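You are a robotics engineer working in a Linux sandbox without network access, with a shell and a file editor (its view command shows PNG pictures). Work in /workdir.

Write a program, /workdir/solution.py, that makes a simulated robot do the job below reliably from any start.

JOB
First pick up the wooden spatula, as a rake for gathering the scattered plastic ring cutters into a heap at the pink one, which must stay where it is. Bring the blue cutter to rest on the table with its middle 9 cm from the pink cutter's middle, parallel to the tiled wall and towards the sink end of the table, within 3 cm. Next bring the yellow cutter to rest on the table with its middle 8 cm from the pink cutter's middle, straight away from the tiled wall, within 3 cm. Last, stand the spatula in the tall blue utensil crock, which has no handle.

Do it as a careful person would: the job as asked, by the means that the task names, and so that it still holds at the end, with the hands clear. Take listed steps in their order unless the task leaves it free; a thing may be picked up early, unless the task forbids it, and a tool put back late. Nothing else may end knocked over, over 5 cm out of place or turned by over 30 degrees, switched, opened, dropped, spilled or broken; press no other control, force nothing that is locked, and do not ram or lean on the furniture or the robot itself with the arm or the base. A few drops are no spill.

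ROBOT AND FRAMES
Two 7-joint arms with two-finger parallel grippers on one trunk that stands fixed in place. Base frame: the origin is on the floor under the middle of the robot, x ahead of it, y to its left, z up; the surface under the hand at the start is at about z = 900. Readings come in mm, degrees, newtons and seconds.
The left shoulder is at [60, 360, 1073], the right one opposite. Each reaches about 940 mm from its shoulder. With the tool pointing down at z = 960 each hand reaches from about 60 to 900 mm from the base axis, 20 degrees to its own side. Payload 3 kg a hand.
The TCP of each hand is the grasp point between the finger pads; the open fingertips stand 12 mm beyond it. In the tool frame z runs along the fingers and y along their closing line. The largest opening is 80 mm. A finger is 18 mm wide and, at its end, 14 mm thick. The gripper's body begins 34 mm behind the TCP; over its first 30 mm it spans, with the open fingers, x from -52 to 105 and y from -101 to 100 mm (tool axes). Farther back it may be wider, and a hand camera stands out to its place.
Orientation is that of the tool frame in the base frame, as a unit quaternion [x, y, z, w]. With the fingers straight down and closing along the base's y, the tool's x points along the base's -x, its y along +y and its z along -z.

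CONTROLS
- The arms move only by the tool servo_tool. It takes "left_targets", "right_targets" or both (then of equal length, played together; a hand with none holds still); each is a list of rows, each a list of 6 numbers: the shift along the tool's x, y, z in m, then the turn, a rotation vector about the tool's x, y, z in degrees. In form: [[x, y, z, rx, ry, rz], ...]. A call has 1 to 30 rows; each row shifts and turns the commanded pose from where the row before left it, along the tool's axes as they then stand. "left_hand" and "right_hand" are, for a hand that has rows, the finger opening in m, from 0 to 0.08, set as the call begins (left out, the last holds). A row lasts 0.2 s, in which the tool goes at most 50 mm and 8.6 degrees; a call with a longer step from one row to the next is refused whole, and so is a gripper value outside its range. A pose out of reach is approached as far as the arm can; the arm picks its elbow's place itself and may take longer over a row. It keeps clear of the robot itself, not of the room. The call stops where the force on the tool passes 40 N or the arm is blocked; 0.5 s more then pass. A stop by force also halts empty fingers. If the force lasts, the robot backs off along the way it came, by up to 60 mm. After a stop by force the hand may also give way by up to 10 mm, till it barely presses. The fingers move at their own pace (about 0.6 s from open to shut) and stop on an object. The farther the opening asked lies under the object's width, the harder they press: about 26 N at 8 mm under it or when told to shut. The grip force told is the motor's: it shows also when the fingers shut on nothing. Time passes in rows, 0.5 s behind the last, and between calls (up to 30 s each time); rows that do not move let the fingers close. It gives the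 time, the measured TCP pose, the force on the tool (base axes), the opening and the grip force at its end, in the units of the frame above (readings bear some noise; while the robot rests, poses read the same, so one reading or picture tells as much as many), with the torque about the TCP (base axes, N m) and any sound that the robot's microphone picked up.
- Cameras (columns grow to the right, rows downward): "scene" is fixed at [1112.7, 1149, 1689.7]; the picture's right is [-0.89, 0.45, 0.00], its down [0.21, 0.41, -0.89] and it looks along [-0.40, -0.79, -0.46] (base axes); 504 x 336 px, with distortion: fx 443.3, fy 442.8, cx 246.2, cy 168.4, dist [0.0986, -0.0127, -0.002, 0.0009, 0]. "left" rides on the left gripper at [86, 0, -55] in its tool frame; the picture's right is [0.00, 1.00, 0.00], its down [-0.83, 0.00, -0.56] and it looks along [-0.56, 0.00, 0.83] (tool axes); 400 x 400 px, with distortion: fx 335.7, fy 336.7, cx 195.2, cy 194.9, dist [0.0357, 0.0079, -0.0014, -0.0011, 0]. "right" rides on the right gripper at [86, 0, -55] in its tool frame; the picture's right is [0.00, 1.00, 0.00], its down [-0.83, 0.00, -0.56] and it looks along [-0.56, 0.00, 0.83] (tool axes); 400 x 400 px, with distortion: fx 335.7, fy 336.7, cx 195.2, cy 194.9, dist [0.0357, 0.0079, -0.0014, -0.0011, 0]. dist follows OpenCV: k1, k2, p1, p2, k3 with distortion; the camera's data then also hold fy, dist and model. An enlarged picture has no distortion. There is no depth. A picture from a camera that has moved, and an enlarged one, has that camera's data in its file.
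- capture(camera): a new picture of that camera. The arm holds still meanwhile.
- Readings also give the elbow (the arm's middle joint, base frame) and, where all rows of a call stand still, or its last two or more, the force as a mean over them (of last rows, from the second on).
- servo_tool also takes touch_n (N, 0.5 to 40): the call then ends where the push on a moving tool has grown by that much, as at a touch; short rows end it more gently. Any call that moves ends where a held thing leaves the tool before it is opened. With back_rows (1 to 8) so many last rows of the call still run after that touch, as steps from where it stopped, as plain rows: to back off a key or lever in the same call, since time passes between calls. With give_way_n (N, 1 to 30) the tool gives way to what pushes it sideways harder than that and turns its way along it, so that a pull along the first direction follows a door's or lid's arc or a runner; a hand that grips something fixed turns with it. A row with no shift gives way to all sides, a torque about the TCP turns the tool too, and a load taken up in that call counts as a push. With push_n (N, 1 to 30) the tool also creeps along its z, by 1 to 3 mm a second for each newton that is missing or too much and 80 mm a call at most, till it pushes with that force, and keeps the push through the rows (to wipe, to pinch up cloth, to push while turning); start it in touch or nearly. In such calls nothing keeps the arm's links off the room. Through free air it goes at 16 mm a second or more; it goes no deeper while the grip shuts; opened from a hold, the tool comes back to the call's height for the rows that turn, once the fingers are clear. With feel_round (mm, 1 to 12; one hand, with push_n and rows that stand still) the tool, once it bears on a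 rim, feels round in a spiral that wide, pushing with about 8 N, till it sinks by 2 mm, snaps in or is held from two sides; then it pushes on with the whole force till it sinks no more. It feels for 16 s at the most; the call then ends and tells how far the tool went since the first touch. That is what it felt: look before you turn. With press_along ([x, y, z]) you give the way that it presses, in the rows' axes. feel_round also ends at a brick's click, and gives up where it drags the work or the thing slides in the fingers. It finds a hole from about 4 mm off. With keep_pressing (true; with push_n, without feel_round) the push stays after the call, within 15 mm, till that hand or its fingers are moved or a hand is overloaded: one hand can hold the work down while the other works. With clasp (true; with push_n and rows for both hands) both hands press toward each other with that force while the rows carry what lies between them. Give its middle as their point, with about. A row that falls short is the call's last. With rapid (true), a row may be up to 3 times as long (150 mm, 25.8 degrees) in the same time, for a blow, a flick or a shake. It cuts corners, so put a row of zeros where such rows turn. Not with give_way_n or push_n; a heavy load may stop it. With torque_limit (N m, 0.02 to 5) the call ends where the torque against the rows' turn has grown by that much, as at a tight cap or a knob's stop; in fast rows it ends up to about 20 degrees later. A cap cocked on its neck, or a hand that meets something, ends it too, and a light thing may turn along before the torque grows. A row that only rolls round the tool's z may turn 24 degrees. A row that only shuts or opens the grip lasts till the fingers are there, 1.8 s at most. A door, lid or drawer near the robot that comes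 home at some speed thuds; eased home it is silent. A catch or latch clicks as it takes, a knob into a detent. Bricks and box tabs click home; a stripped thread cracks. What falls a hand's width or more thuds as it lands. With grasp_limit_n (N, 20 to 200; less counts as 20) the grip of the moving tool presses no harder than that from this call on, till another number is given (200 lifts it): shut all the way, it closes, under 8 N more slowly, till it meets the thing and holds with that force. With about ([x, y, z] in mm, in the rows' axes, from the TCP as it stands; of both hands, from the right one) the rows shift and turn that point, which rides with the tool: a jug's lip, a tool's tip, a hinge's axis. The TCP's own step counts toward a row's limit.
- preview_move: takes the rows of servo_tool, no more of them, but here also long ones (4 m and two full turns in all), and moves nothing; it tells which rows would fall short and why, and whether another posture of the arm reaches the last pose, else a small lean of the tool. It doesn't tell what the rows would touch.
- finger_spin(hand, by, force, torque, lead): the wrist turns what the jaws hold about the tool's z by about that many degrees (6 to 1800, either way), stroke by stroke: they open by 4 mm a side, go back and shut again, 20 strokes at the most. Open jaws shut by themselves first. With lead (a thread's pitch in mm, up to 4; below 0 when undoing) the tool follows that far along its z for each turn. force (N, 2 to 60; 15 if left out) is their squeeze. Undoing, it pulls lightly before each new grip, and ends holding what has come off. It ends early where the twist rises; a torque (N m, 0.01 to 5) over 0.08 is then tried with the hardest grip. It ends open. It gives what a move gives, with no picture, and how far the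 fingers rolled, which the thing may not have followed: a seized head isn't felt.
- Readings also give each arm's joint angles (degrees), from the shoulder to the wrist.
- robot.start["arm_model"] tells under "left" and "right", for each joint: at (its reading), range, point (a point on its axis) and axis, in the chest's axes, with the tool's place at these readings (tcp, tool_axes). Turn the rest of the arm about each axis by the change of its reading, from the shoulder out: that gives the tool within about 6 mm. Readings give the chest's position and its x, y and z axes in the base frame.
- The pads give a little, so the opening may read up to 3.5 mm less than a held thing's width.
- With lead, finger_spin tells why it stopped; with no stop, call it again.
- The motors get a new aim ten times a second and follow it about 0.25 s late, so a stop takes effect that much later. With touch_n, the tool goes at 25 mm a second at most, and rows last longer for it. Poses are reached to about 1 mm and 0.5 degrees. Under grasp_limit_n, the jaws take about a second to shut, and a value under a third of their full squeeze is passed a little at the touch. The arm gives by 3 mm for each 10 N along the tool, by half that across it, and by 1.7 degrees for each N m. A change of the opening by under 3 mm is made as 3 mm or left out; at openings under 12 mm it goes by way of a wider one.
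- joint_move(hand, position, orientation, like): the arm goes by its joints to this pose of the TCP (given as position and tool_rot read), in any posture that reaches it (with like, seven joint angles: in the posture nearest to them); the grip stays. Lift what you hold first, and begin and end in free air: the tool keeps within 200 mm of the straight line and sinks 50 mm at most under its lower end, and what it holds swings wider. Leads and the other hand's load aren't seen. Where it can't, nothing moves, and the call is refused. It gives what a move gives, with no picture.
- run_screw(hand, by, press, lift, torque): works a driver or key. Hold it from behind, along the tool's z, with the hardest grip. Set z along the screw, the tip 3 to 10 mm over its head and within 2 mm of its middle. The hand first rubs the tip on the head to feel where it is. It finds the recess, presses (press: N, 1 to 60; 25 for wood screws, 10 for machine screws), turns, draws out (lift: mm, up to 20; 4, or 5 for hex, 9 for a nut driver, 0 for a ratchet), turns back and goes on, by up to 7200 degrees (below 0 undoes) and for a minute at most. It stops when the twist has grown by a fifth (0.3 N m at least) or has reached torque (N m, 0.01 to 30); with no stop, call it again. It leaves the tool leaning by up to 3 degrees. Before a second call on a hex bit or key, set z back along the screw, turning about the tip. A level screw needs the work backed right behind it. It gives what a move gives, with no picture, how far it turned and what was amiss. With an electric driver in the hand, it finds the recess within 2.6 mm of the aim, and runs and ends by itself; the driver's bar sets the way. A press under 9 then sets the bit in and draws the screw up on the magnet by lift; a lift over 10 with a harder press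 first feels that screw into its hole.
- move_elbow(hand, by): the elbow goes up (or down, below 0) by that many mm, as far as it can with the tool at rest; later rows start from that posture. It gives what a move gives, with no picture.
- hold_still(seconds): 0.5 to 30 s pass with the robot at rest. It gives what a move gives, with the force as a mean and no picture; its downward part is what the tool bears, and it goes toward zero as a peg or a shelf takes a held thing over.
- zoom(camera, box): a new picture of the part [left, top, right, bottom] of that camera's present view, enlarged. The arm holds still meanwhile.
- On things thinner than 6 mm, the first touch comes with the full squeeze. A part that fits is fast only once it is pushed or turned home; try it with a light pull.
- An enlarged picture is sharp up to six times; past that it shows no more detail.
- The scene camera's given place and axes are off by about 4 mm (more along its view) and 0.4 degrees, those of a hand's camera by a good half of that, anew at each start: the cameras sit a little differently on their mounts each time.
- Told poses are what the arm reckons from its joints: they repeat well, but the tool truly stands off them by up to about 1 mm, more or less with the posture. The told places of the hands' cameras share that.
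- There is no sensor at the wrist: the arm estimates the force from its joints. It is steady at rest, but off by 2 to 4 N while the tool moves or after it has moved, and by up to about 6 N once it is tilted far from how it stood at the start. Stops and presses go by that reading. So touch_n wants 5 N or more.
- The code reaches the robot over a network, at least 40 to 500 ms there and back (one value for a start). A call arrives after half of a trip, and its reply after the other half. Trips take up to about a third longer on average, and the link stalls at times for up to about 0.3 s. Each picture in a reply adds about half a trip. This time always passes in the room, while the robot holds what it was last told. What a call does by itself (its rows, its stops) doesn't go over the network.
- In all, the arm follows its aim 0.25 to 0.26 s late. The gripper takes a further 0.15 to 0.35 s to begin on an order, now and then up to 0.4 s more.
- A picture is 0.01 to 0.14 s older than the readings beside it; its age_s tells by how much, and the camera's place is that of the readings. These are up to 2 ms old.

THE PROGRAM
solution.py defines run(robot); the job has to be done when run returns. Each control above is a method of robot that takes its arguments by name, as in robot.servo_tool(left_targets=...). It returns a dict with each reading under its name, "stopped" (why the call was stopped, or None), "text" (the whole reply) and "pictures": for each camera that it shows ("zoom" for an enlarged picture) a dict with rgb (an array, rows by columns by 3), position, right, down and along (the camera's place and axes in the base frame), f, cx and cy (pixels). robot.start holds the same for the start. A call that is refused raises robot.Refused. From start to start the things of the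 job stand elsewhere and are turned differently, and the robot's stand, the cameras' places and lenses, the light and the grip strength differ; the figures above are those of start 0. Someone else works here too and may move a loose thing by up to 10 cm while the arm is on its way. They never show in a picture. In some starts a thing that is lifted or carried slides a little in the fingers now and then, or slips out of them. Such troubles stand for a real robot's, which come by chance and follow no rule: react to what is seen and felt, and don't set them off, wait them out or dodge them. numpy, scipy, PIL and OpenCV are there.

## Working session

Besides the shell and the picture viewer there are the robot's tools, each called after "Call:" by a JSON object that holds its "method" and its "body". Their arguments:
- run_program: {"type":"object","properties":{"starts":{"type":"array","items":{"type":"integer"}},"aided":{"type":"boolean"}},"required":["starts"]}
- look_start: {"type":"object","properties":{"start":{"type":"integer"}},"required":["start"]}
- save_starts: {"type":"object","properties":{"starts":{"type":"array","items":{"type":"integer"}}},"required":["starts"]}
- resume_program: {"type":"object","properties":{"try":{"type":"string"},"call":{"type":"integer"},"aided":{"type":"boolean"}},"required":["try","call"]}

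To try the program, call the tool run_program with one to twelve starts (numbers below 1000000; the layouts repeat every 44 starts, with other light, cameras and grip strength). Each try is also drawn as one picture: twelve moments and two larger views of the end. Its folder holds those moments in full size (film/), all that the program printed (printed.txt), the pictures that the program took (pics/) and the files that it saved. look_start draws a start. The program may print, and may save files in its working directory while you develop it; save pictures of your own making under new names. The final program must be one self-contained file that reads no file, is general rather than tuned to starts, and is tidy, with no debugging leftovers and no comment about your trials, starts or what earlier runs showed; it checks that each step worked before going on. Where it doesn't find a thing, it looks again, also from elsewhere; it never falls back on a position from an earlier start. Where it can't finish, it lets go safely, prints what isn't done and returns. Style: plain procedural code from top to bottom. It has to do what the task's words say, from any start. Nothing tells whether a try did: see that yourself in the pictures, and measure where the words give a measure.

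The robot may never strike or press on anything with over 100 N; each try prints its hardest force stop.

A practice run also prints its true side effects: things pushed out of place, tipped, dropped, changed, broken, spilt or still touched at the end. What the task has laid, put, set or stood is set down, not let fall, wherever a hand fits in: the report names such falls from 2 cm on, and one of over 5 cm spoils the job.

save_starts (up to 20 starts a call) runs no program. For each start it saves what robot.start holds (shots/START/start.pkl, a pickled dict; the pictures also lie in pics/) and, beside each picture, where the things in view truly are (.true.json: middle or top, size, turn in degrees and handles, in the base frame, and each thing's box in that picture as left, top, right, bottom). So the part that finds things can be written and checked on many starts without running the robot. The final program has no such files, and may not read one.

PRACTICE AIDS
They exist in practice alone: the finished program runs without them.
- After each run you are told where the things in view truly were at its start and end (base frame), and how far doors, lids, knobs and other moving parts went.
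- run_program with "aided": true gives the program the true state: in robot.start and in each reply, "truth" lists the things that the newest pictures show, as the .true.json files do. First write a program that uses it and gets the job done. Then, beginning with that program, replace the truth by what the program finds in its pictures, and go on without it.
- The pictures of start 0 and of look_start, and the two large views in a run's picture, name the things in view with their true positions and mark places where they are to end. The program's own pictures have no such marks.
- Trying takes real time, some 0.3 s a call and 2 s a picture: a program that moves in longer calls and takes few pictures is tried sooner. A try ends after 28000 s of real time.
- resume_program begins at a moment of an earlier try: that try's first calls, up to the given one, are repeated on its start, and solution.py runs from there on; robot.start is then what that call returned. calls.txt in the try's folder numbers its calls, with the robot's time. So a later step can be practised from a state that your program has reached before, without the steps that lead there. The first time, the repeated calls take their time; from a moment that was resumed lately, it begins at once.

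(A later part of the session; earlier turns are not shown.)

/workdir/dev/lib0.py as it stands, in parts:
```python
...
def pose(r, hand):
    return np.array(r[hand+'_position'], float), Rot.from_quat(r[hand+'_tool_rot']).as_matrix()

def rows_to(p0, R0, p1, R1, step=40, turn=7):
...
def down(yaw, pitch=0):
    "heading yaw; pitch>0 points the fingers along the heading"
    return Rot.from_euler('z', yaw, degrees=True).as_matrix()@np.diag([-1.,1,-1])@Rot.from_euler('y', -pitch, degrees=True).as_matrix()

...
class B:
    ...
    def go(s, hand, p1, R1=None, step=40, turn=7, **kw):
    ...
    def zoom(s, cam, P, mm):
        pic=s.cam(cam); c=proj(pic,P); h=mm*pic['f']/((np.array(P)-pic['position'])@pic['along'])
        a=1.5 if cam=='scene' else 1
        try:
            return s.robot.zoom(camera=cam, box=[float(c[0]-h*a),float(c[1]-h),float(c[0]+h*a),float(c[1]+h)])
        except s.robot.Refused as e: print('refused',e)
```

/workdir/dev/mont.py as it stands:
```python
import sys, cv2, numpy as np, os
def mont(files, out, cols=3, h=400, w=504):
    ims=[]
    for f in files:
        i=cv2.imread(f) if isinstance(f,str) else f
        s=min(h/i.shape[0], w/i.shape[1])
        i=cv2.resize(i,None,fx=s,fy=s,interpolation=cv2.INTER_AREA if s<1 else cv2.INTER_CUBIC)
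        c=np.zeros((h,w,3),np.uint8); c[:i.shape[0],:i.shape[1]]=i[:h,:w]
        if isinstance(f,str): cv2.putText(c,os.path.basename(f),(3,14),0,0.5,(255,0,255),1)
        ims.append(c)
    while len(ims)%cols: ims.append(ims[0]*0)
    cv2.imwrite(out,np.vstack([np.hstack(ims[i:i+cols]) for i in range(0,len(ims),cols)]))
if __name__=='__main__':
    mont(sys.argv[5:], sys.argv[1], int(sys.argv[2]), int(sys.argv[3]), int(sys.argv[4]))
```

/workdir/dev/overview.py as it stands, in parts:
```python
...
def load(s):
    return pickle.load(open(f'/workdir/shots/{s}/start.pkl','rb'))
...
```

Call:
{"method": "run_program", "body": {"starts": [1,45,89,133,177], "aided": true}}

```text
start 1: the program ran to its end; ended at 21 s after 10 calls; force stops 0; side effects: none; picture: runs/007_start1/film.png
truly, at the start (base frame, mm): wooden spatula middle [621.0, 214.0, 906.0], turned 49.0 degrees; round dough cutter middle [404.0, -101.0, 917.0], turned -126.0 degrees; table right end top [834.0, -353.0, 900.0], turned -135.0 degrees; small dough cutter middle [492.0, -283.0, 917.0], turned -159.0 degrees; table front strip top [986.0, 428.0, 900.0], turned -135.0 degrees; utensil crock middle [910.0, 263.0, 980.0], turned 170.0 degrees
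truly, at the end (base frame, mm): wooden spatula middle [615.0, 212.0, 906.0], turned 50.0 degrees; round dough cutter middle [404.0, -101.0, 917.0], turned -126.0 degrees; table right end top [834.0, -353.0, 900.0], turned -135.0 degrees; small dough cutter middle [492.0, -283.0, 917.0], turned -159.0 degrees; table front strip top [986.0, 428.0, 900.0], turned -135.0 degrees; utensil crock middle [910.0, 263.0, 980.0], turned 170.0 degrees; large dough cutter middle [674.0, -101.0, 917.0], turned -135.0 degrees
truly, parts that move: pan cupboard door turns from 0 (shut) to 108 (open) degrees: 0 at the start, 0 to 0 on the way, 0 at the end

start 45: the program ran to its end; ended at 22 s after 10 calls; force stops 0; side effects: none; picture: runs/007_start45/film.png
truly, at the start (base frame, mm): wooden spatula middle [621.0, 214.0, 906.0], turned 49.0 degrees; round dough cutter middle [404.0, -101.0, 917.0], turned -126.0 degrees; table right end top [834.0, -354.0, 900.0], turned -135.0 degrees; small dough cutter middle [492.0, -283.0, 917.0], turned -159.0 degrees; table front strip top [986.0, 428.0, 900.0], turned -135.0 degrees; utensil crock middle [910.0, 262.0, 980.0], turned 170.0 degrees; large dough cutter middle [674.0, -101.0, 917.0], turned -135.0 degrees; mug middle [795.0, -421.0, 947.0], turned 165.0 degrees
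truly, at the end (base frame, mm): wooden spatula middle [597.0, 183.0, 906.0], turned 58.0 degrees; round dough cutter middle [404.0, -101.0, 917.0], turned -126.0 degrees; table right end top [834.0, -354.0, 900.0], turned -135.0 degrees; small dough cutter middle [492.0, -283.0, 917.0], turned -159.0 degrees; table front strip top [986.0, 428.0, 900.0], turned -135.0 degrees; utensil crock middle [910.0, 262.0, 980.0], turned 170.0 degrees; large dough cutter middle [674.0, -101.0, 917.0], turned -135.0 degrees
truly, parts that move: pan cupboard door turns from 0 (shut) to 108 (open) degrees: 0 at the start, 0 to 0 on the way, 0 at the end

start 89: the program ran to its end; ended at 80 s after 29 calls; force stops 0; side effects: wooden spatula is still touched; picture: runs/007_start89/film.png
truly, at the start (base frame, mm): wooden spatula middle [621.0, 214.0, 906.0], turned 49.0 degrees; round dough cutter middle [404.0, -101.0, 917.0], turned -126.0 degrees; table right end top [834.0, -354.0, 900.0], turned -135.0 degrees; small dough cutter middle [492.0, -283.0, 917.0], turned -159.0 degrees; table front strip top [986.0, 428.0, 900.0], turned -135.0 degrees; utensil crock middle [910.0, 262.0, 980.0], turned 170.0 degrees
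truly, at the end (base frame, mm): wooden spatula middle [497.0, 114.0, 1193.0], turned 130.0 degrees; round dough cutter middle [404.0, -101.0, 917.0], turned -126.0 degrees; table right end top [834.0, -354.0, 900.0], turned -135.0 degrees; small dough cutter middle [492.0, -283.0, 917.0], turned -159.0 degrees; table front strip top [986.0, 428.0, 900.0], turned -135.0 degrees; utensil crock middle [910.0, 262.0, 980.0], turned 170.0 degrees; large dough cutter middle [674.0, -101.0, 917.0], turned -135.0 degrees
truly, parts that move: pan cupboard door turns from 0 (shut) to 108 (open) degrees: 0 at the start, 0 to 0 on the way, 0 at the end

start 133: the program ran to its end; ended at 78 s after 29 calls; force stops 0; side effects: wooden spatula is still touched; picture: runs/007_start133/film.png
truly, at the start (base frame, mm): wooden spatula middle [621.0, 214.0, 906.0], turned 49.0 degrees; round dough cutter middle [404.0, -101.0, 917.0], turned -126.0 degrees; table right end top [834.0, -353.0, 900.0], turned -135.0 degrees; small dough cutter middle [492.0, -283.0, 917.0], turned -159.0 degrees; table front strip top [986.0, 428.0, 900.0], turned -135.0 degrees; utensil crock middle [910.0, 263.0, 980.0], turned 170.0 degrees; large dough cutter middle [674.0, -101.0, 917.0], turned -135.0 degrees; mug middle [796.0, -421.0, 947.0], turned 165.0 degrees
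truly, at the end (base frame, mm): wooden spatula middle [497.0, 115.0, 1192.0], turned 130.0 degrees; round dough cutter middle [404.0, -101.0, 917.0], turned -126.0 degrees; table right end top [834.0, -353.0, 900.0], turned -135.0 degrees; small dough cutter middle [492.0, -283.0, 917.0], turned -159.0 degrees; table front strip top [986.0, 428.0, 900.0], turned -135.0 degrees; utensil crock middle [910.0, 263.0, 980.0], turned 170.0 degrees; large dough cutter middle [674.0, -101.0, 917.0], turned -135.0 degrees
truly, parts that move: pan cupboard door turns from 0 (shut) to 108 (open) degrees: 0 at the start, 0 to 0 on the way, 0 at the end

start 177: the program ran to its end; ended at 75 s after 29 calls; force stops 0; side effects: wooden spatula is still touched; picture: runs/007_start177/film.png
truly, at the start (base frame, mm): wooden spatula middle [621.0, 214.0, 906.0], turned 49.0 degrees; round dough cutter middle [404.0, -101.0, 917.0], turned -126.0 degrees; table right end top [834.0, -354.0, 900.0], turned -135.0 degrees; small dough cutter middle [492.0, -283.0, 917.0], turned -159.0 degrees; table front strip top [986.0, 428.0, 900.0], turned -135.0 degrees; utensil crock middle [910.0, 262.0, 980.0], turned 170.0 degrees
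truly, at the end (base frame, mm): wooden spatula middle [497.0, 114.0, 1179.0], turned 130.0 degrees; round dough cutter middle [404.0, -101.0, 917.0], turned -126.0 degrees; table right end top [834.0, -354.0, 900.0], turned -135.0 degrees; small dough cutter middle [492.0, -283.0, 917.0], turned -159.0 degrees; table front strip top [986.0, 428.0, 900.0], turned -135.0 degrees; utensil crock middle [910.0, 262.0, 980.0], turned 170.0 degrees; large dough cutter middle [674.0, -101.0, 917.0], turned -135.0 degrees
truly, parts that move: pan cupboard door turns from 0 (shut) to 108 (open) degrees: 0 at the start, 0 to 0 on the way, 0 at the end
```

```bash
cd /workdir; for d in runs/007*; do echo $d; grep -E "INHAND" $d/log.txt | cut -c8-150 | awk 'NR<3 || NR%3==0 || /stopped/'; done
```

```text
runs/007_start1
t 13.4 c [95. -0.  6.] h [33.  0.  6.] gamma 90 w 11.3 35.9 None None
t 14.9 c [89. -3. 80.] h [27. -3. 80.] gamma 90 w 0.0 28.4 stopped in row 6 (left hand): the held thing left the tool; the commanded pose is no
t 16.9 c [ 89.  -3. 344.] h [ 28.  -2. 344.] gamma 90 w 0.0 27.6 None None
runs/007_start133
t 13.7 c [94.  0.  7.] h [33.  0.  7.] gamma 90 w 11.6 24.5 None None
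t 15.7 c [94.  0.  7.] h [33. -0.  7.] gamma 90 w 11.6 25.1 None None
t 17.8 c [95.  0.  7.] h [34.  0.  6.] gamma 89 w 11.6 24.8 None None
t 24.9 c [95. -1.  7.] h [33. -1.  7.] gamma 90 w 11.6 25.5 None None
t 33.4 c [95. -0.  7.] h [34. -0.  7.] gamma 91 w 11.6 24.9 None None
t 43.4 c [95.  0.  6.] h [34. -1.  7.] gamma 90 w 11.6 24.8 None None
t 51.4 c [94.  1.  8.] h [33.  0.  8.] gamma 90 w 11.6 24.7 None None
t 59.7 c [95. -0.  7.] h [34. -1.  7.] gamma 90 w 11.6 24.8 None None
t 67.9 c [95. -0.  8.] h [34.  0.  7.] gamma 90 w 11.6 24.9 None None
t 77.8 c [95. -0.  8.] h [33. -0.  7.] gamma 89 w 11.6 25.0 None None
runs/007_start177
t 13.4 c [96. -0.  6.] h [33. -0.  7.] gamma 90 w 11.5 40.9 None None
t 15.4 c [95.  0.  7.] h [33. -1.  7.] gamma 90 w 11.5 41.4 None None
t 17.4 c [96.  0.  8.] h [35.  0.  7.] gamma 90 w 11.5 40.9 None None
t 24.4 c [95.  1.  6.] h [34. -0.  7.] gamma 90 w 11.5 41.3 None None
t 32.5 c [95.  0.  7.] h [34. -0.  7.] gamma 90 w 11.5 41.2 None None
t 42.0 c [95.  0.  8.] h [33.  0.  7.] gamma 89 w 11.1 40.9 None None
t 49.7 c [96. -0.  6.] h [34. -0.  6.] gamma 90 w 11.1 40.8 None None
t 57.7 c [96.  1. 13.] h [34.  0.  9.] gamma 87 w 11.1 40.1 None None
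t 65.9 c [95.  0. 21.] h [35.  1. 13.] gamma 83 w 11.1 41.3 None None
t 75.3 c [95.  0. 20.] h [35.  0. 13.] gamma 83 w 11.1 41.1 None None
runs/007_start45
t 14.0 c [95.  0.  6.] h [33.  1.  7.] gamma 90 w 11.5 29.3 None None
t 16.1 c [95.  0.  7.] h [33.  1.  7.] gamma 90 w 11.5 28.9 None None
t 17.6 c [ 54.   3. 249.] h [ -7.  13. 248.] gamma 90 w 0.0 22.4 stopped in row 4 (left hand): the held thing left the tool; the commanded pose
runs/007_start89
t 14.1 c [94. -0.  6.] h [33.  0.  6.] gamma 90 w 11.4 38.0 None None
t 16.2 c [93. -0.  6.] h [33. -0.  6.] gamma 90 w 11.4 38.0 None None
t 18.1 c [94.  1.  6.] h [32. -0.  6.] gamma 90 w 11.4 37.7 None None
t 25.7 c [94. -0.  7.] h [33.  0.  7.] gamma 90 w 11.4 37.8 None None
t 34.2 c [94.  1.  6.] h [33.  0.  7.] gamma 91 w 11.4 37.9 None None
t 44.2 c [94. -0.  6.] h [32.  0.  6.] gamma 90 w 11.4 38.3 None None
t 52.4 c [94. -0.  6.] h [32. -0.  6.] gamma 90 w 11.4 37.8 None None
t 60.8 c [94.  0.  6.] h [33. -0.  6.] gamma 90 w 11.4 37.2 None None
t 69.6 c [94. -0.  7.] h [32. -1.  7.] gamma 90 w 11.2 38.1 None None
t 79.5 c [94. -0.  8.] h [33. -0.  7.] gamma 89 w 11.2 38.0 None None
```

```bash
cd /workdir; cat dev/lib0.py > solution.py; cat >> solution.py <<'E'
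import sys, builtins
LOG=open('log.txt','w')
def print(*a): builtins.print(*a,file=LOG,flush=True)
def run(robot):
    b=B(robot)
    b.go('right',[300,-600,1330])
    def spat(): return [t for t in b.r['truth'] if 'spat' in t['name']][0]
    def show(r,tag):
        t=spat()
        p,R=pose(r,'left')
        c=R.T@(t['centre']-p); h=R.T@(t['handles'][0]-p); ax=c-h
        print('INHAND',tag,r['clock'],*np.round(c),round(np.degrees(np.arctan2(ax[0],ax[2]))),r['left_gripper_width'],r['left_grip_force'],bool(r['stopped']), r.get('heard'))
        return r['left_gripper_width']>3
    kinds=[('A',40,-95),('B',0,-95),('C',0,0)]
    k0=int(robot.start['pictures']['scene']['f']*10)%3
    for k in range(6):
        tag,tilt,sg=kinds[(k+k0)%3]
        t=spat(); s=np.array(t['centre']); yaw=t['yaw']
        if s[2]<850 or s[2]>915: return
        e=np.array([np.cos(np.radians(yaw)),np.sin(np.radians(yaw)),0])
        Gp=s+e*sg; Gp[2]=900
        R=down(yaw-180,-tilt)
        b.go('left',Gp+[0,0,150],down(yaw-180,0), left_hand=0.04)
        r=b.go('left',Gp+[0,0,25],R)
        r=b.go('left',Gp+[0,0,5],R,step=3,touch_n=6)
        p,_=pose(r,'left')
        p=p+[0,0,0.7]
        b.go('left',p,R)
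        r=b.r=robot.servo_tool(left_targets=[[0]*6]*5,left_hand=0.0)
        show(r,tag+'0')
        ok=show(b.go('left',p+[0,0,70],R,step=15),tag)
        for j in range(14):
            if not ok: break
            ok=show(b.go('left',p+[[60,-60,170],[0,0,70]][j%2],R,step=20),tag)
        if ok:
            b.go('left',p+[0,0,1],R,step=10)
        b.r=robot.servo_tool(left_targets=[[0]*6]*4,left_hand=0.04)
        b.go('left',pose(b.r,'left')[0]+[0,0,100])
E
cat > dev/ev.py <<'E'
import sys,glob,numpy as np
for d in sorted(glob.glob(sys.argv[1])):
    o='';last=None
    for l in open(d+'/log.txt'):
        if not l.startswith('INHAND'): continue
        w=l.split(); c=np.array(w[3:6],float)
        if w[1].endswith('0'): o+=f' | {w[1][0]}@{float(w[2]):.0f}(F{float(w[8]):.0f})'; last=c; continue
        if float(w[7])<3: o+=f' DROP@{float(w[2]):.0f}'
        elif np.linalg.norm(c-last)>3: o+=f' slide{np.linalg.norm(c-last):.0f}@{float(w[2]):.0f}'; last=c
    print(d[5:],o)
E
```

```text
(no output)
```

Call:
{"method": "run_program", "body": {"starts": [10,54,98,142,186,230], "aided": true}}

```text
start 10: the program ran to its end; ended at 252 s after 124 calls; force stops 0; side effects: none; picture: runs/008_start10/film.png
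truly, at the start (base frame, mm): wooden spatula middle [705.0, 269.0, 906.0], turned 38.0 degrees; round dough cutter middle [491.0, 105.0, 917.0], turned 49.0 degrees; table right end top [870.0, -247.0, 900.0], turned -135.0 degrees; small dough cutter middle [602.0, -141.0, 917.0], turned -141.0 degrees; table front strip top [1022.0, 534.0, 900.0], turned -135.0 degrees; utensil crock middle [862.0, 472.0, 980.0], turned 23.0 degrees
truly, at the end (base frame, mm): wooden spatula middle [699.0, 269.0, 906.0], turned 37.0 degrees; round dough cutter middle [491.0, 105.0, 917.0], turned 49.0 degrees; table right end top [870.0, -247.0, 900.0], turned -135.0 degrees; small dough cutter middle [602.0, -141.0, 917.0], turned -141.0 degrees; table front strip top [1022.0, 534.0, 900.0], turned -135.0 degrees; utensil crock middle [862.0, 472.0, 980.0], turned 23.0 degrees; large dough cutter middle [808.0, 126.0, 917.0], turned -135.0 degrees; tap spout middle [549.0, -937.0, 1172.0], turned to 0.0 degrees (shut 0.0, open 60.0)
truly, parts that move: tap spout turns from 0 (shut) to 60 (open) degrees: 0 at the start, 0 to 0 on the way, 0 at the end; right table cupboard door turns from 0 (shut) to 108 (open) degrees: 0 at the start, 0 to 0 on the way, 0 at the end; pan cupboard door turns from 0 (shut) to 108 (open) degrees: 0 at the start, 0 to 0 on the way, 0 at the end

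start 54: the program ran to its end; ended at 305 s after 139 calls; force stops 0; side effects: none; picture: runs/008_start54/film.png
truly, at the start (base frame, mm): wooden spatula middle [705.0, 270.0, 906.0], turned 38.0 degrees; round dough cutter middle [491.0, 105.0, 917.0], turned 49.0 degrees; table right end top [870.0, -247.0, 900.0], turned -135.0 degrees; small dough cutter middle [602.0, -141.0, 917.0], turned -141.0 degrees; table front strip top [1022.0, 534.0, 900.0], turned -135.0 degrees; utensil crock middle [862.0, 472.0, 980.0], turned 23.0 degrees
truly, at the end (base frame, mm): wooden spatula middle [709.0, 263.0, 906.0], turned 37.0 degrees; round dough cutter middle [491.0, 105.0, 917.0], turned 49.0 degrees; small dough cutter middle [602.0, -141.0, 917.0], turned -141.0 degrees; table front strip top [1022.0, 534.0, 900.0], turned -135.0 degrees; utensil crock middle [862.0, 472.0, 980.0], turned 23.0 degrees; large dough cutter middle [807.0, 126.0, 917.0], turned -135.0 degrees; dough scrap middle [1101.0, 320.0, 904.0]; dough round middle [1110.0, 285.0, 905.0]; tap spout middle [549.0, -937.0, 1172.0], turned to 0.0 degrees (shut 0.0, open 60.0)
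truly, parts that move: tap spout turns from 0 (shut) to 60 (open) degrees: 0 at the start, 0 to 0 on the way, 0 at the end; pan cupboard door turns from 0 (shut) to 108 (open) degrees: 0 at the start, 0 to 0 on the way, 0 at the end; right table cupboard door turns from 0 (shut) to 108 (open) degrees: 0 at the start, 0 to 0 on the way, 0 at the end

start 98: the program ran to its end; ended at 217 s after 110 calls; force stops 0; side effects: none; picture: runs/008_start98/film.png
truly, at the start (base frame, mm): wooden spatula middle [705.0, 269.0, 906.0], turned 38.0 degrees; round dough cutter middle [491.0, 105.0, 917.0], turned 49.0 degrees; table right end top [870.0, -247.0, 900.0], turned -135.0 degrees; small dough cutter middle [602.0, -141.0, 917.0], turned -141.0 degrees; table front strip top [1022.0, 534.0, 900.0], turned -135.0 degrees; utensil crock middle [862.0, 472.0, 980.0], turned 23.0 degrees
truly, at the end (base frame, mm): wooden spatula middle [734.0, 174.0, 906.0], turned 45.0 degrees; round dough cutter middle [491.0, 105.0, 917.0], turned 49.0 degrees; small dough cutter middle [602.0, -141.0, 917.0], turned -141.0 degrees; table front strip top [1022.0, 534.0, 900.0], turned -135.0 degrees; utensil crock middle [862.0, 472.0, 980.0], turned 23.0 degrees; large dough cutter middle [808.0, 126.0, 917.0], turned -135.0 degrees; tap spout middle [549.0, -937.0, 1172.0], turned to 0.0 degrees (shut 0.0, open 60.0)
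truly, parts that move: tap spout turns from 0 (shut) to 60 (open) degrees: 0 at the start, 0 to 0 on the way, 0 at the end; pan cupboard door turns from 0 (shut) to 108 (open) degrees: 0 at the start, 0 to 0 on the way, 0 at the end; right table cupboard door turns from 0 (shut) to 108 (open) degrees: 0 at the start, 0 to 0 on the way, 0 at the end

start 142: the program ran to its end; ended at 289 s after 139 calls; force stops 0; side effects: none; picture: runs/008_start142/film.png
truly, at the start (base frame, mm): wooden spatula middle [705.0, 269.0, 906.0], turned 38.0 degrees; round dough cutter middle [491.0, 105.0, 917.0], turned 49.0 degrees; table right end top [870.0, -247.0, 900.0], turned -135.0 degrees; small dough cutter middle [602.0, -141.0, 917.0], turned -141.0 degrees; table front strip top [1022.0, 534.0, 900.0], turned -135.0 degrees; utensil crock middle [862.0, 472.0, 980.0], turned 23.0 degrees
truly, at the end (base frame, mm): wooden spatula middle [709.0, 266.0, 906.0], turned 38.0 degrees; round dough cutter middle [491.0, 105.0, 917.0], turned 49.0 degrees; small dough cutter middle [602.0, -141.0, 917.0], turned -141.0 degrees; table front strip top [1022.0, 534.0, 900.0], turned -135.0 degrees; utensil crock middle [862.0, 472.0, 980.0], turned 23.0 degrees; large dough cutter middle [808.0, 126.0, 917.0], turned -135.0 degrees; tap spout middle [549.0, -937.0, 1172.0], turned to 0.0 degrees (shut 0.0, open 60.0)
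truly, parts that move: tap spout turns from 0 (shut) to 60 (open) degrees: 0 at the start, 0 to 0 on the way, 0 at the end; right table cupboard door turns from 0 (shut) to 108 (open) degrees: 0 at the start, 0 to 0 on the way, 0 at the end; pan cupboard door turns from 0 (shut) to 108 (open) degrees: 0 at the start, 0 to 0 on the way, 0 at the end

start 186: the program ran to its end; ended at 242 s after 130 calls; force stops 0; side effects: none; picture: runs/008_start186/film.png
truly, at the start (base frame, mm): wooden spatula middle [705.0, 269.0, 906.0], turned 38.0 degrees; round dough cutter middle [491.0, 105.0, 917.0], turned 49.0 degrees; table right end top [870.0, -247.0, 900.0], turned -135.0 degrees; small dough cutter middle [602.0, -141.0, 917.0], turned -141.0 degrees; table front strip top [1022.0, 534.0, 900.0], turned -135.0 degrees; utensil crock middle [862.0, 472.0, 980.0], turned 23.0 degrees
truly, at the end (base frame, mm): wooden spatula middle [711.0, 254.0, 906.0], turned 36.0 degrees; round dough cutter middle [491.0, 105.0, 917.0], turned 49.0 degrees; small dough cutter middle [602.0, -141.0, 917.0], turned -141.0 degrees; table front strip top [1022.0, 534.0, 900.0], turned -135.0 degrees; utensil crock middle [862.0, 472.0, 980.0], turned 23.0 degrees; large dough cutter middle [808.0, 126.0, 917.0], turned -135.0 degrees
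truly, parts that move: tap spout turns from 0 (shut) to 60 (open) degrees: 0 at the start, 0 to 0 on the way, 0 at the end; pan cupboard door turns from 0 (shut) to 108 (open) degrees: 0 at the start, 0 to 0 on the way, 0 at the end; right table cupboard door turns from 0 (shut) to 108 (open) degrees: 0 at the start, 0 to 0 on the way, 0 at the end

start 230: the program ran to its end; ended at 265 s after 123 calls; force stops 0; side effects: none; picture: runs/008_start230/film.png
truly, at the start (base frame, mm): wooden spatula middle [705.0, 269.0, 906.0], turned 38.0 degrees; round dough cutter middle [491.0, 105.0, 917.0], turned 49.0 degrees; table right end top [870.0, -247.0, 900.0], turned -135.0 degrees; small dough cutter middle [602.0, -141.0, 917.0], turned -141.0 degrees; utensil crock middle [862.0, 472.0, 980.0], turned 23.0 degrees
truly, at the end (base frame, mm): wooden spatula middle [711.0, 241.0, 906.0], turned 34.0 degrees; round dough cutter middle [491.0, 105.0, 917.0], turned 49.0 degrees; table right end top [870.0, -247.0, 900.0], turned -135.0 degrees; utensil crock middle [862.0, 472.0, 980.0], turned 23.0 degrees; large dough cutter middle [808.0, 126.0, 917.0], turned -135.0 degrees; tap spout middle [549.0, -937.0, 1172.0], turned to 0.0 degrees (shut 0.0, open 60.0)
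truly, parts that move: tap spout turns from 0 (shut) to 60 (open) degrees: 0 at the start, 0 to 0 on the way, 0 at the end; right table cupboard door turns from 0 (shut) to 108 (open) degrees: 0 at the start, 0 to 0 on the way, 0 at the end; pan cupboard door turns from 0 (shut) to 108 (open) degrees: 0 at the start, 0 to 0 on the way, 0 at the end
```

```bash
cd /workdir; python3 dev/ev.py 'runs/008*'
```

```text
008_start10  | C@16(F36) slide8@48 | A@62(F36) slide5@70 | B@109(F36) slide10@135 slide5@141 | C@155(F36) | A@201(F36) slide6@205 slide3@226 slide5@228 slide5@231 | B@247(F36) DROP@248
008_start142  | C@16(F38) | A@63(F37) | B@110(F38) | C@156(F38) | A@202(F38) | B@251(F38)
008_start186  | B@14(F20) | C@56(F20) DROP@69 | A@80(F20) slide6@84 slide6@99 slide6@101 slide7@105 slide6@109 | B@122(F20) slide7@152 | C@164(F20) | A@208(F20)
008_start230  | C@16(F32) slide6@36 DROP@50 | A@62(F31) slide6@71 slide8@78 slide5@96 | B@112(F31) slide10@116 slide6@130 slide8@134 | C@161(F31) | A@209(F31) DROP@211 | B@224(F31) slide6@240 slide5@245 slide5@247 slide5@256
008_start54  | A@16(F21) | B@66(F21) | C@115(F21) | A@165(F21) | B@215(F21) | C@264(F21)
008_start98  | B@15(F24) slide4@40 | C@59(F24) DROP@61 | A@72(F24) DROP@76 | B@88(F24) | C@132(F24) | A@181(F24) slide7@187
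```

Call:
{"method": "save_starts", "body": {"starts": [44,45,46,47,48,49,50,51,52,53,54,55,56,57,58,59,60,61,62,63]}}

```text
shots/44: start.pkl, pics/000_scene.true.json, pics/000_right.true.json, pics/000_left.true.json
shots/45: start.pkl, pics/000_scene.true.json, pics/000_right.true.json, pics/000_left.true.json
shots/46: start.pkl, pics/000_scene.true.json, pics/000_right.true.json, pics/000_left.true.json
shots/47: start.pkl, pics/000_scene.true.json, pics/000_right.true.json, pics/000_left.true.json
shots/48: start.pkl, pics/000_scene.true.json, pics/000_right.true.json, pics/000_left.true.json
shots/49: start.pkl, pics/000_scene.true.json, pics/000_right.true.json, pics/000_left.true.json
shots/50: start.pkl, pics/000_scene.true.json, pics/000_right.true.json, pics/000_left.true.json
shots/51: start.pkl, pics/000_scene.true.json, pics/000_right.true.json, pics/000_left.true.json
shots/52: start.pkl, pics/000_scene.true.json, pics/000_right.true.json, pics/000_left.true.json
shots/53: start.pkl, pics/000_scene.true.json, pics/000_right.true.json, pics/000_left.true.json
shots/54: start.pkl, pics/000_scene.true.json, pics/000_right.true.json, pics/000_left.true.json
shots/55: start.pkl, pics/000_scene.true.json, pics/000_right.true.json, pics/000_left.true.json
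shots/56: start.pkl, pics/000_scene.true.json, pics/000_right.true.json, pics/000_left.true.json
shots/57: start.pkl, pics/000_scene.true.json, pics/000_right.true.json, pics/000_left.true.json
shots/58: start.pkl, pics/000_scene.true.json, pics/000_right.true.json, pics/000_left.true.json
shots/59: start.pkl, pics/000_scene.true.json, pics/000_right.true.json, pics/000_left.true.json
shots/60: start.pkl, pics/000_scene.true.json, pics/000_right.true.json, pics/000_left.true.json
shots/61: start.pkl, pics/000_scene.true.json, pics/000_right.true.json, pics/000_left.true.json
shots/62: start.pkl, pics/000_scene.true.json, pics/000_right.true.json, pics/000_left.true.json
shots/63: start.pkl, pics/000_scene.true.json, pics/000_right.true.json, pics/000_left.true.json
```

```bash
cd /workdir; cat > dev/colors.py <<'E'
import sys; sys.path.insert(0,'/workdir/dev')
from overview import *
import os
def project(pic,P):
    d=np.asarray(P,float)-pic['position']; z=d@pic['along']
    x,y=d@pic['right']/z,d@pic['down']/z; r2=x*x+y*y; k=pic['dist']; s=1+k[0]*r2+k[1]*r2*r2
    return np.stack([pic['cx']+pic['f']*x*s,pic['cy']+pic['fy']*y*s],-1)
S={k:[] for k in ['pink','blue','yellow','wood','crock','light','dark']}
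rng={'pink':(155,175,80),'blue':(88,104,100),'yellow':(15,30,120),'wood':(8,22,70),'crock':(100,120,100)}
names={'pink':'large dough cutter','blue':'round dough cutter','yellow':'small dough cutter','wood':'wooden spatula','crock':'utensil crock'}
for s in sorted(map(int,os.listdir('shots'))):
    d=load(s)
    for cam,pic in d['pictures'].items():
        T={t['name']:t for t in json.load(open(f'shots/{s}/pics/000_{cam}.true.json'))['things']}
        hsv=cv2.cvtColor(cv2.GaussianBlur(pic['rgb'],(0,0),0.7),cv2.COLOR_RGB2HSV)
        for k,n in names.items():
            if n in T and 'box' in T[n]:
                l,t,r,b=np.maximum(T[n]['box'],0); h=hsv[t:b,l:r].reshape(-1,3).astype(float)
                lo,hi,sm=rng[k]
                h=h[(h[:,0]>=lo)&(h[:,0]<=hi)&(h[:,1]>sm)&(h[:,2]>60)]
                if len(h)>80: S[k].append(np.percentile(h,[10,50,90],axis=0).T.ravel())
        h=hsv.reshape(-1,3).astype(float)
        a=h[(h[:,2]>110)&(h[:,1]<110)&(h[:,0]<35)]
        if len(a)>500: S['light'].append(np.percentile(a,[10,50,97],axis=0).T.ravel())
        if cam=='right':
            a=hsv[20:200].reshape(-1,3).astype(float); S['dark'].append(np.percentile(a,[10,50,70],axis=0).T.ravel())
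np.set_printoptions(precision=0,suppress=True,linewidth=200)
for k,v in S.items():
    v=np.array(v); print(k,len(v)); print(' min',v.min(0)); print(' med',np.median(v,0)); print(' max',v.max(0))
ims=[load(s)['pictures'][c]['rgb'][...,::-1] for s in range(44,56) for c in ('left','right')]
from mont import mont
mont(ims,'dev/m.png',6,250,250)
E
python3 dev/colors.py
```

```text
pink 49
 min [167. 169. 170.  98. 124. 137.  70.  90. 105.]
 med [170. 172. 173. 114. 139. 160.  93. 144. 174.]
 max [174. 175. 175. 137. 152. 183. 130. 221. 247.]
blue 81
 min [ 93.  96.  98. 118. 146. 186.  75.  97. 112.]
 med [ 98.  99. 100. 147. 183. 207.  96. 168. 193.]
 max [100. 101. 102. 173. 197. 222. 137. 234. 253.]
yellow 75
 min [ 18.  19.  19. 133. 163. 210.  72.  90. 105.]
 med [ 20.  22.  22. 158. 199. 231.  94. 163. 191.]
 max [ 23.  25.  27. 178. 222. 247. 125. 236. 253.]
wood 99
 min [ 12.  13.  14.  72.  76.  81.  67.  87. 136.]
 med [ 15.  16.  17.  94. 109. 123.  88. 167. 192.]
 max [ 18.  19.  22. 124. 142. 150. 175. 241. 255.]
crock 76
 min [107. 108. 108. 115. 158. 173.  61.  65.  68.]
 med [108. 108. 110. 142. 184. 196.  76.  94. 109.]
 max [109. 110. 115. 159. 200. 209. 144. 162. 175.]
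light 120
 min [  0.   0.  19.   0.   0.  31. 113. 132. 158.]
 med [ 13.  22.  30.  12.  28.  66. 131. 184. 247.]
 max [ 28.  33.  34.  48.  90. 108. 187. 255. 255.]
dark 40
 min [ 0.  9. 13.  0.  9. 15. 30. 44. 55.]
 med [ 22. 105. 110.   8.  18.  27.  42.  62.  74.]
 max [101. 125. 150.  40.  57.  64.  57.  77.  98.]
```

View /workdir/dev/m.png

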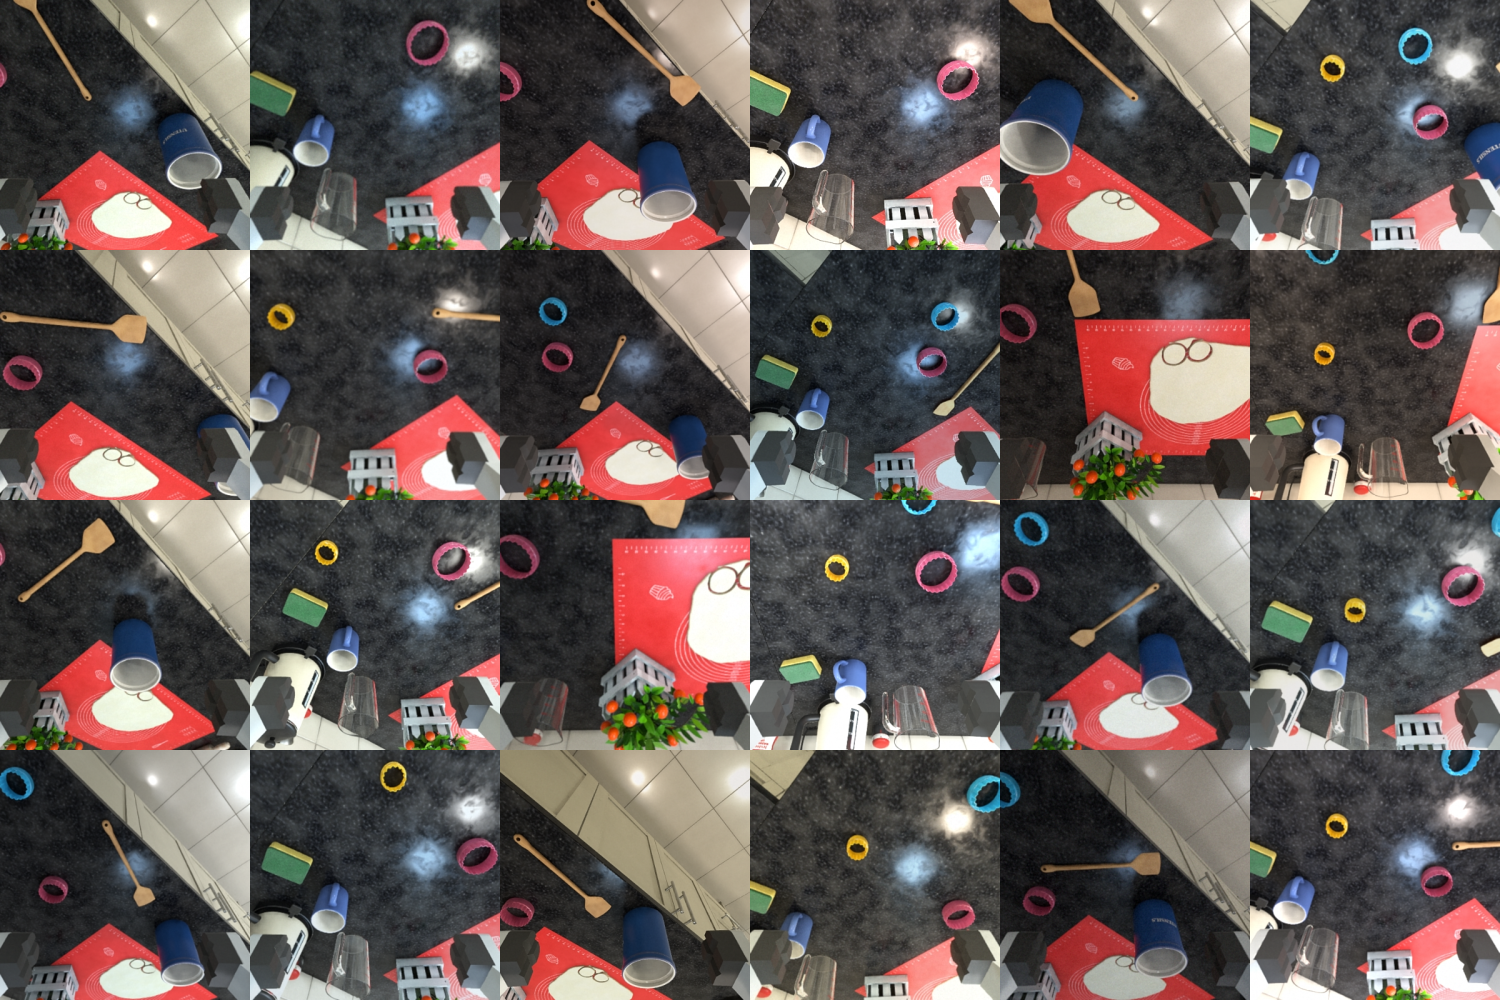

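```bash
cd /workdir; cat dev/lib0.py > solution.py; cat >> solution.py <<'E'
import sys, builtins, pickle
LOG=open('log.txt','w')
def print(*a): builtins.print(*a,file=LOG,flush=True)
def run(robot):
    b=B(robot)
    D={'start':robot.start,'pics':[]}
    def both(pl,Rl,pr,Rr):
        a=rows_to(*pose(b.r,'left'),np.array(pl,float),Rl); c=rows_to(*pose(b.r,'right'),np.array(pr,float),Rr)
        n=max(len(a),len(c)); a+=[[0]*6]*(n-len(a)); c+=[[0]*6]*(n-len(c))
        b.r=robot.servo_tool(left_targets=a,right_targets=c); print(b.r['text'])
    def cap(tag,c):
        r=robot.capture(camera=c); D['pics'].append((tag,c,r['pictures'][c],r['truth']))
    both([400,280,1400],down(20,30),[400,-280,1400],down(-20,30))
    cap('wall','left'); cap('wall','right')
    both([330,260,1400],down(0,-8),[330,-260,1400],down(0,-8))
    cap('near','left'); cap('near','right')
    both([520,240,1350],down(0,-25),[520,-220,1350],down(0,-25))
    cap('top','left'); cap('top','right')
    b.go('right',[380,-520,1330],down(55,10))
    cap('side','right')
    z=b.zoom('scene',[580,-30,920],200)
    if z: D['pics'].append(('zoom','scene',z['pictures']['zoom'],z['truth']))
    pickle.dump(D,open('survey.pkl','wb'))
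E
```

```text
(no output)
```

Call:
{"method": "run_program", "body": {"starts": [0,5,7,8,13,15,16,17,18,46], "aided": true}}

```text
start 0: the program ran to its end; ended at 11 s after 12 calls; force stops 0; side effects: none; picture: runs/010_start0/film.png
truly, at the start (base frame, mm): wooden spatula middle [528.0, 63.0, 906.0], turned -155.0 degrees; round dough cutter middle [322.0, -50.0, 917.0], turned 57.0 degrees; table right end top [834.0, -283.0, 900.0], turned -135.0 degrees; small dough cutter middle [436.0, -267.0, 917.0], turned -50.0 degrees; table front strip top [986.0, 499.0, 900.0], turned -135.0 degrees; utensil crock middle [767.0, 376.0, 980.0], turned -50.0 degrees; mug middle [796.0, -350.0, 947.0], turned 165.0 degrees; sponge middle [704.0, -449.0, 916.0]; large dough cutter middle [593.0, -107.0, 917.0], turned -135.0 degrees; kettle lid middle [919.0, -517.0, 1115.0], turned to -0.0 degrees (shut 0.0, open 82.0); kettle switch middle [830.0, -451.0, 938.0], turned to 0.0 degrees (shut 0.0, open 14.0)
truly, at the end (base frame, mm): wooden spatula middle [528.0, 63.0, 906.0], turned -155.0 degrees; round dough cutter middle [322.0, -50.0, 917.0], turned 57.0 degrees; table right end top [834.0, -283.0, 900.0], turned -135.0 degrees; small dough cutter middle [436.0, -267.0, 917.0], turned -50.0 degrees; table front strip top [986.0, 499.0, 900.0], turned -135.0 degrees; utensil crock middle [767.0, 376.0, 980.0], turned -50.0 degrees
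truly, parts that move: kettle lid turns from 0 (shut) to 82 (open) degrees: -0 at the start, -0 to -0 on the way, -0 at the end; kettle switch turns from 0 (shut) to 14 (open) degrees: 0 at the start, 0 to 0 on the way, 0 at the end

start 5: the program ran to its end; ended at 11 s after 12 calls; force stops 0; side effects: none; picture: runs/010_start5/film.png
truly, at the start (base frame, mm): wooden spatula middle [391.0, 54.0, 906.0], turned 11.0 degrees; round dough cutter middle [386.0, -291.0, 917.0], turned -71.0 degrees; table right end top [840.0, -260.0, 900.0], turned -90.0 degrees; small dough cutter middle [614.0, -317.0, 917.0], turned -78.0 degrees; table front strip top [395.0, 400.0, 900.0], turned -90.0 degrees; utensil crock middle [353.0, 498.0, 980.0], turned 113.0 degrees; large dough cutter middle [554.0, -75.0, 917.0], turned -90.0 degrees
truly, at the end (base frame, mm): wooden spatula middle [391.0, 54.0, 906.0], turned 11.0 degrees; round dough cutter middle [386.0, -291.0, 917.0], turned -71.0 degrees; table right end top [840.0, -260.0, 900.0], turned -90.0 degrees; small dough cutter middle [614.0, -317.0, 917.0], turned -78.0 degrees; table front strip top [395.0, 400.0, 900.0], turned -90.0 degrees; utensil crock middle [353.0, 498.0, 980.0], turned 113.0 degrees

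start 7: the program ran to its end; ended at 12 s after 12 calls; force stops 0; side effects: none; picture: runs/010_start7/film.png
truly, at the start (base frame, mm): wooden spatula middle [423.0, -17.0, 906.0], turned 79.0 degrees; round dough cutter middle [395.0, -241.0, 917.0], turned 158.0 degrees; table right end top [790.0, -310.0, 900.0], turned -90.0 degrees; small dough cutter middle [522.0, -392.0, 917.0], turned -112.0 degrees; utensil crock middle [292.0, 399.0, 980.0], turned 49.0 degrees; large dough cutter middle [531.0, -190.0, 917.0], turned -90.0 degrees
truly, at the end (base frame, mm): wooden spatula middle [423.0, -17.0, 906.0], turned 79.0 degrees; round dough cutter middle [395.0, -241.0, 917.0], turned 158.0 degrees; table right end top [790.0, -310.0, 900.0], turned -90.0 degrees; small dough cutter middle [522.0, -392.0, 917.0], turned -112.0 degrees; table front strip top [345.0, 350.0, 900.0], turned -90.0 degrees; utensil crock middle [292.0, 399.0, 980.0], turned 49.0 degrees; dough scrap middle [552.0, 255.0, 904.0]; dough round middle [584.0, 236.0, 905.0]

start 8: the program ran to its end; ended at 9 s after 12 calls; force stops 0; side effects: none; picture: runs/010_start8/film.png
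truly, at the start (base frame, mm): wooden spatula middle [712.0, 159.0, 906.0], turned -50.0 degrees; round dough cutter middle [488.0, -4.0, 917.0], turned 27.0 degrees; table right end top [834.0, -283.0, 900.0], turned -135.0 degrees; small dough cutter middle [670.0, -290.0, 917.0], turned 132.0 degrees; utensil crock middle [833.0, 294.0, 980.0], turned 22.0 degrees; large dough cutter middle [612.0, -62.0, 917.0], turned -135.0 degrees
truly, at the end (base frame, mm): wooden spatula middle [712.0, 159.0, 906.0], turned -50.0 degrees; round dough cutter middle [488.0, -4.0, 917.0], turned 27.0 degrees; table right end top [834.0, -283.0, 900.0], turned -135.0 degrees; small dough cutter middle [670.0, -290.0, 917.0], turned 132.0 degrees; utensil crock middle [833.0, 294.0, 980.0], turned 22.0 degrees; wall cupboard light button middle [695.0, -624.0, 1436.0], slid to -0.0 (shut 0.0, open 2.0)
truly, parts that move: wall cupboard light button slides from 0 (shut) to 2 (open) mm: -0 at the start, -0 to -0 on the way, -0 at the end

start 13: the program ran to its end; ended at 15 s after 12 calls; force stops 0; side effects: none; picture: runs/010_start13/film.png
truly, at the start (base frame, mm): wooden spatula middle [579.0, 36.0, 906.0], turned -133.0 degrees; round dough cutter middle [382.0, -99.0, 917.0], turned 111.0 degrees; table right end top [834.0, -283.0, 900.0], turned -135.0 degrees; small dough cutter middle [537.0, -346.0, 917.0], turned 113.0 degrees; utensil crock middle [803.0, 290.0, 980.0], turned -118.0 degrees; large dough cutter middle [566.0, -160.0, 917.0], turned -135.0 degrees; mug middle [796.0, -350.0, 947.0], turned 165.0 degrees; sponge middle [704.0, -449.0, 916.0]; kettle lid middle [919.0, -517.0, 1115.0], turned to -0.0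 degrees (shut 0.0, open 82.0); kettle switch middle [830.0, -451.0, 938.0], turned to 0.0 degrees (shut 0.0, open 14.0)
truly, at the end (base frame, mm): wooden spatula middle [579.0, 36.0, 906.0], turned -133.0 degrees; round dough cutter middle [382.0, -99.0, 917.0], turned 111.0 degrees; table right end top [834.0, -283.0, 900.0], turned -135.0 degrees; small dough cutter middle [537.0, -346.0, 917.0], turned 113.0 degrees; utensil crock middle [803.0, 290.0, 980.0], turned -118.0 degrees
truly, parts that move: kettle lid turns from 0 (shut) to 82 (open) degrees: -0 at the start, -0 to -0 on the way, -0 at the end; kettle switch turns from 0 (shut) to 14 (open) degrees: 0 at the start, 0 to 0 on the way, 0 at the end

start 15: the program ran to its end; ended at 9 s after 12 calls; force stops 0; side effects: none; picture: runs/010_start15/film.png
truly, at the start (base frame, mm): wooden spatula middle [663.0, 218.0, 906.0], turned 136.0 degrees; round dough cutter middle [495.0, 79.0, 917.0], turned -151.0 degrees; table right end top [834.0, -283.0, 900.0], turned -135.0 degrees; small dough cutter middle [488.0, -191.0, 917.0], turned 114.0 degrees; utensil crock middle [902.0, 506.0, 980.0], turned -29.0 degrees
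truly, at the end (base frame, mm): wooden spatula middle [663.0, 218.0, 906.0], turned 136.0 degrees; round dough cutter middle [495.0, 79.0, 917.0], turned -151.0 degrees; table right end top [834.0, -283.0, 900.0], turned -135.0 degrees; small dough cutter middle [488.0, -191.0, 917.0], turned 114.0 degrees; table front strip top [986.0, 499.0, 900.0], turned -135.0 degrees; utensil crock middle [902.0, 506.0, 980.0], turned -29.0 degrees

start 16: the program ran to its end; ended at 11 s after 12 calls; force stops 0; side effects: none; picture: runs/010_start16/film.png
truly, at the start (base frame, mm): wooden spatula middle [705.0, 247.0, 906.0], turned -174.0 degrees; round dough cutter middle [507.0, 73.0, 917.0], turned -58.0 degrees; table right end top [870.0, -247.0, 900.0], turned -135.0 degrees; small dough cutter middle [571.0, -225.0, 917.0], turned -124.0 degrees; utensil crock middle [866.0, 424.0, 980.0], turned 12.0 degrees
truly, at the end (base frame, mm): wooden spatula middle [705.0, 247.0, 906.0], turned -174.0 degrees; round dough cutter middle [507.0, 73.0, 917.0], turned -58.0 degrees; table right end top [870.0, -247.0, 900.0], turned -135.0 degrees; small dough cutter middle [571.0, -225.0, 917.0], turned -124.0 degrees; table front strip top [1022.0, 534.0, 900.0], turned -135.0 degrees; utensil crock middle [866.0, 424.0, 980.0], turned 12.0 degrees

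start 17: the program ran to its end; ended at 13 s after 12 calls; force stops 0; side effects: none; picture: runs/010_start17/film.png
truly, at the start (base frame, mm): wooden spatula middle [373.0, 106.0, 906.0], turned 62.0 degrees; round dough cutter middle [378.0, -190.0, 917.0], turned -95.0 degrees; table right end top [840.0, -60.0, 900.0], turned -90.0 degrees; small dough cutter middle [637.0, -305.0, 917.0], turned -21.0 degrees; utensil crock middle [365.0, 474.0, 980.0], turned 127.0 degrees; large dough cutter middle [579.0, -138.0, 917.0], turned -90.0 degrees
truly, at the end (base frame, mm): wooden spatula middle [373.0, 106.0, 906.0], turned 62.0 degrees; round dough cutter middle [378.0, -190.0, 917.0], turned -95.0 degrees; table right end top [840.0, -60.0, 900.0], turned -90.0 degrees; small dough cutter middle [637.0, -305.0, 917.0], turned -21.0 degrees; utensil crock middle [365.0, 474.0, 980.0], turned 127.0 degrees

start 18: the program ran to its end; ended at 11 s after 12 calls; force stops 0; side effects: none; picture: runs/010_start18/film.png
truly, at the start (base frame, mm): wooden spatula middle [552.0, 141.0, 906.0], turned -135.0 degrees; round dough cutter middle [506.0, -63.0, 917.0], turned -55.0 degrees; table right end top [834.0, -283.0, 900.0], turned -135.0 degrees; small dough cutter middle [593.0, -378.0, 917.0], turned 36.0 degrees; table front strip top [986.0, 499.0, 900.0], turned -135.0 degrees; utensil crock middle [696.0, 82.0, 980.0], turned 176.0 degrees; large dough cutter middle [615.0, -144.0, 917.0], turned -135.0 degrees; sponge middle [704.0, -449.0, 916.0]
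truly, at the end (base frame, mm): wooden spatula middle [552.0, 141.0, 906.0], turned -135.0 degrees; round dough cutter middle [506.0, -63.0, 917.0], turned -55.0 degrees; small dough cutter middle [593.0, -378.0, 917.0], turned 36.0 degrees; table front strip top [986.0, 499.0, 900.0], turned -135.0 degrees; utensil crock middle [696.0, 82.0, 980.0], turned 176.0 degrees

start 46: the program ran to its end; ended at 10 s after 12 calls; force stops 0; side effects: none; picture: runs/010_start46/film.png
truly, at the start (base frame, mm): wooden spatula middle [655.0, 245.0, 906.0], turned -135.0 degrees; round dough cutter middle [528.0, -52.0, 917.0], turned -36.0 degrees; table right end top [870.0, -247.0, 900.0], turned -135.0 degrees; small dough cutter middle [571.0, -214.0, 917.0], turned 131.0 degrees; table front strip top [1022.0, 534.0, 900.0], turned -135.0 degrees; utensil crock middle [773.0, 169.0, 980.0], turned -37.0 degrees; large dough cutter middle [704.0, 5.0, 917.0], turned -135.0 degrees
truly, at the end (base frame, mm): wooden spatula middle [655.0, 245.0, 906.0], turned -135.0 degrees; round dough cutter middle [528.0, -52.0, 917.0], turned -36.0 degrees; table right end top [870.0, -247.0, 900.0], turned -135.0 degrees; small dough cutter middle [571.0, -214.0, 917.0], turned 131.0 degrees; utensil crock middle [773.0, 169.0, 980.0], turned -37.0 degrees
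```

```bash
cd /workdir; python3 - <<'E'
import pickle,glob,sys
sys.path.insert(0,'dev')
from mont import mont
ims=[]
for s in (0,5,8,16,46):
    D=pickle.load(open(f'runs/009_start{s}/survey.pkl','rb'))
    ims+=[p[2]['rgb'][...,::-1] for p in D['pics'][:7]]
mont(ims,'dev/m.png',7,220,220)
E
```

```text
Traceback (most recent call last):
  File "<stdin>", line 6, in <module>
FileNotFoundError: [Errno 2] No such file or directory: 'runs/009_start0/survey.pkl'
```

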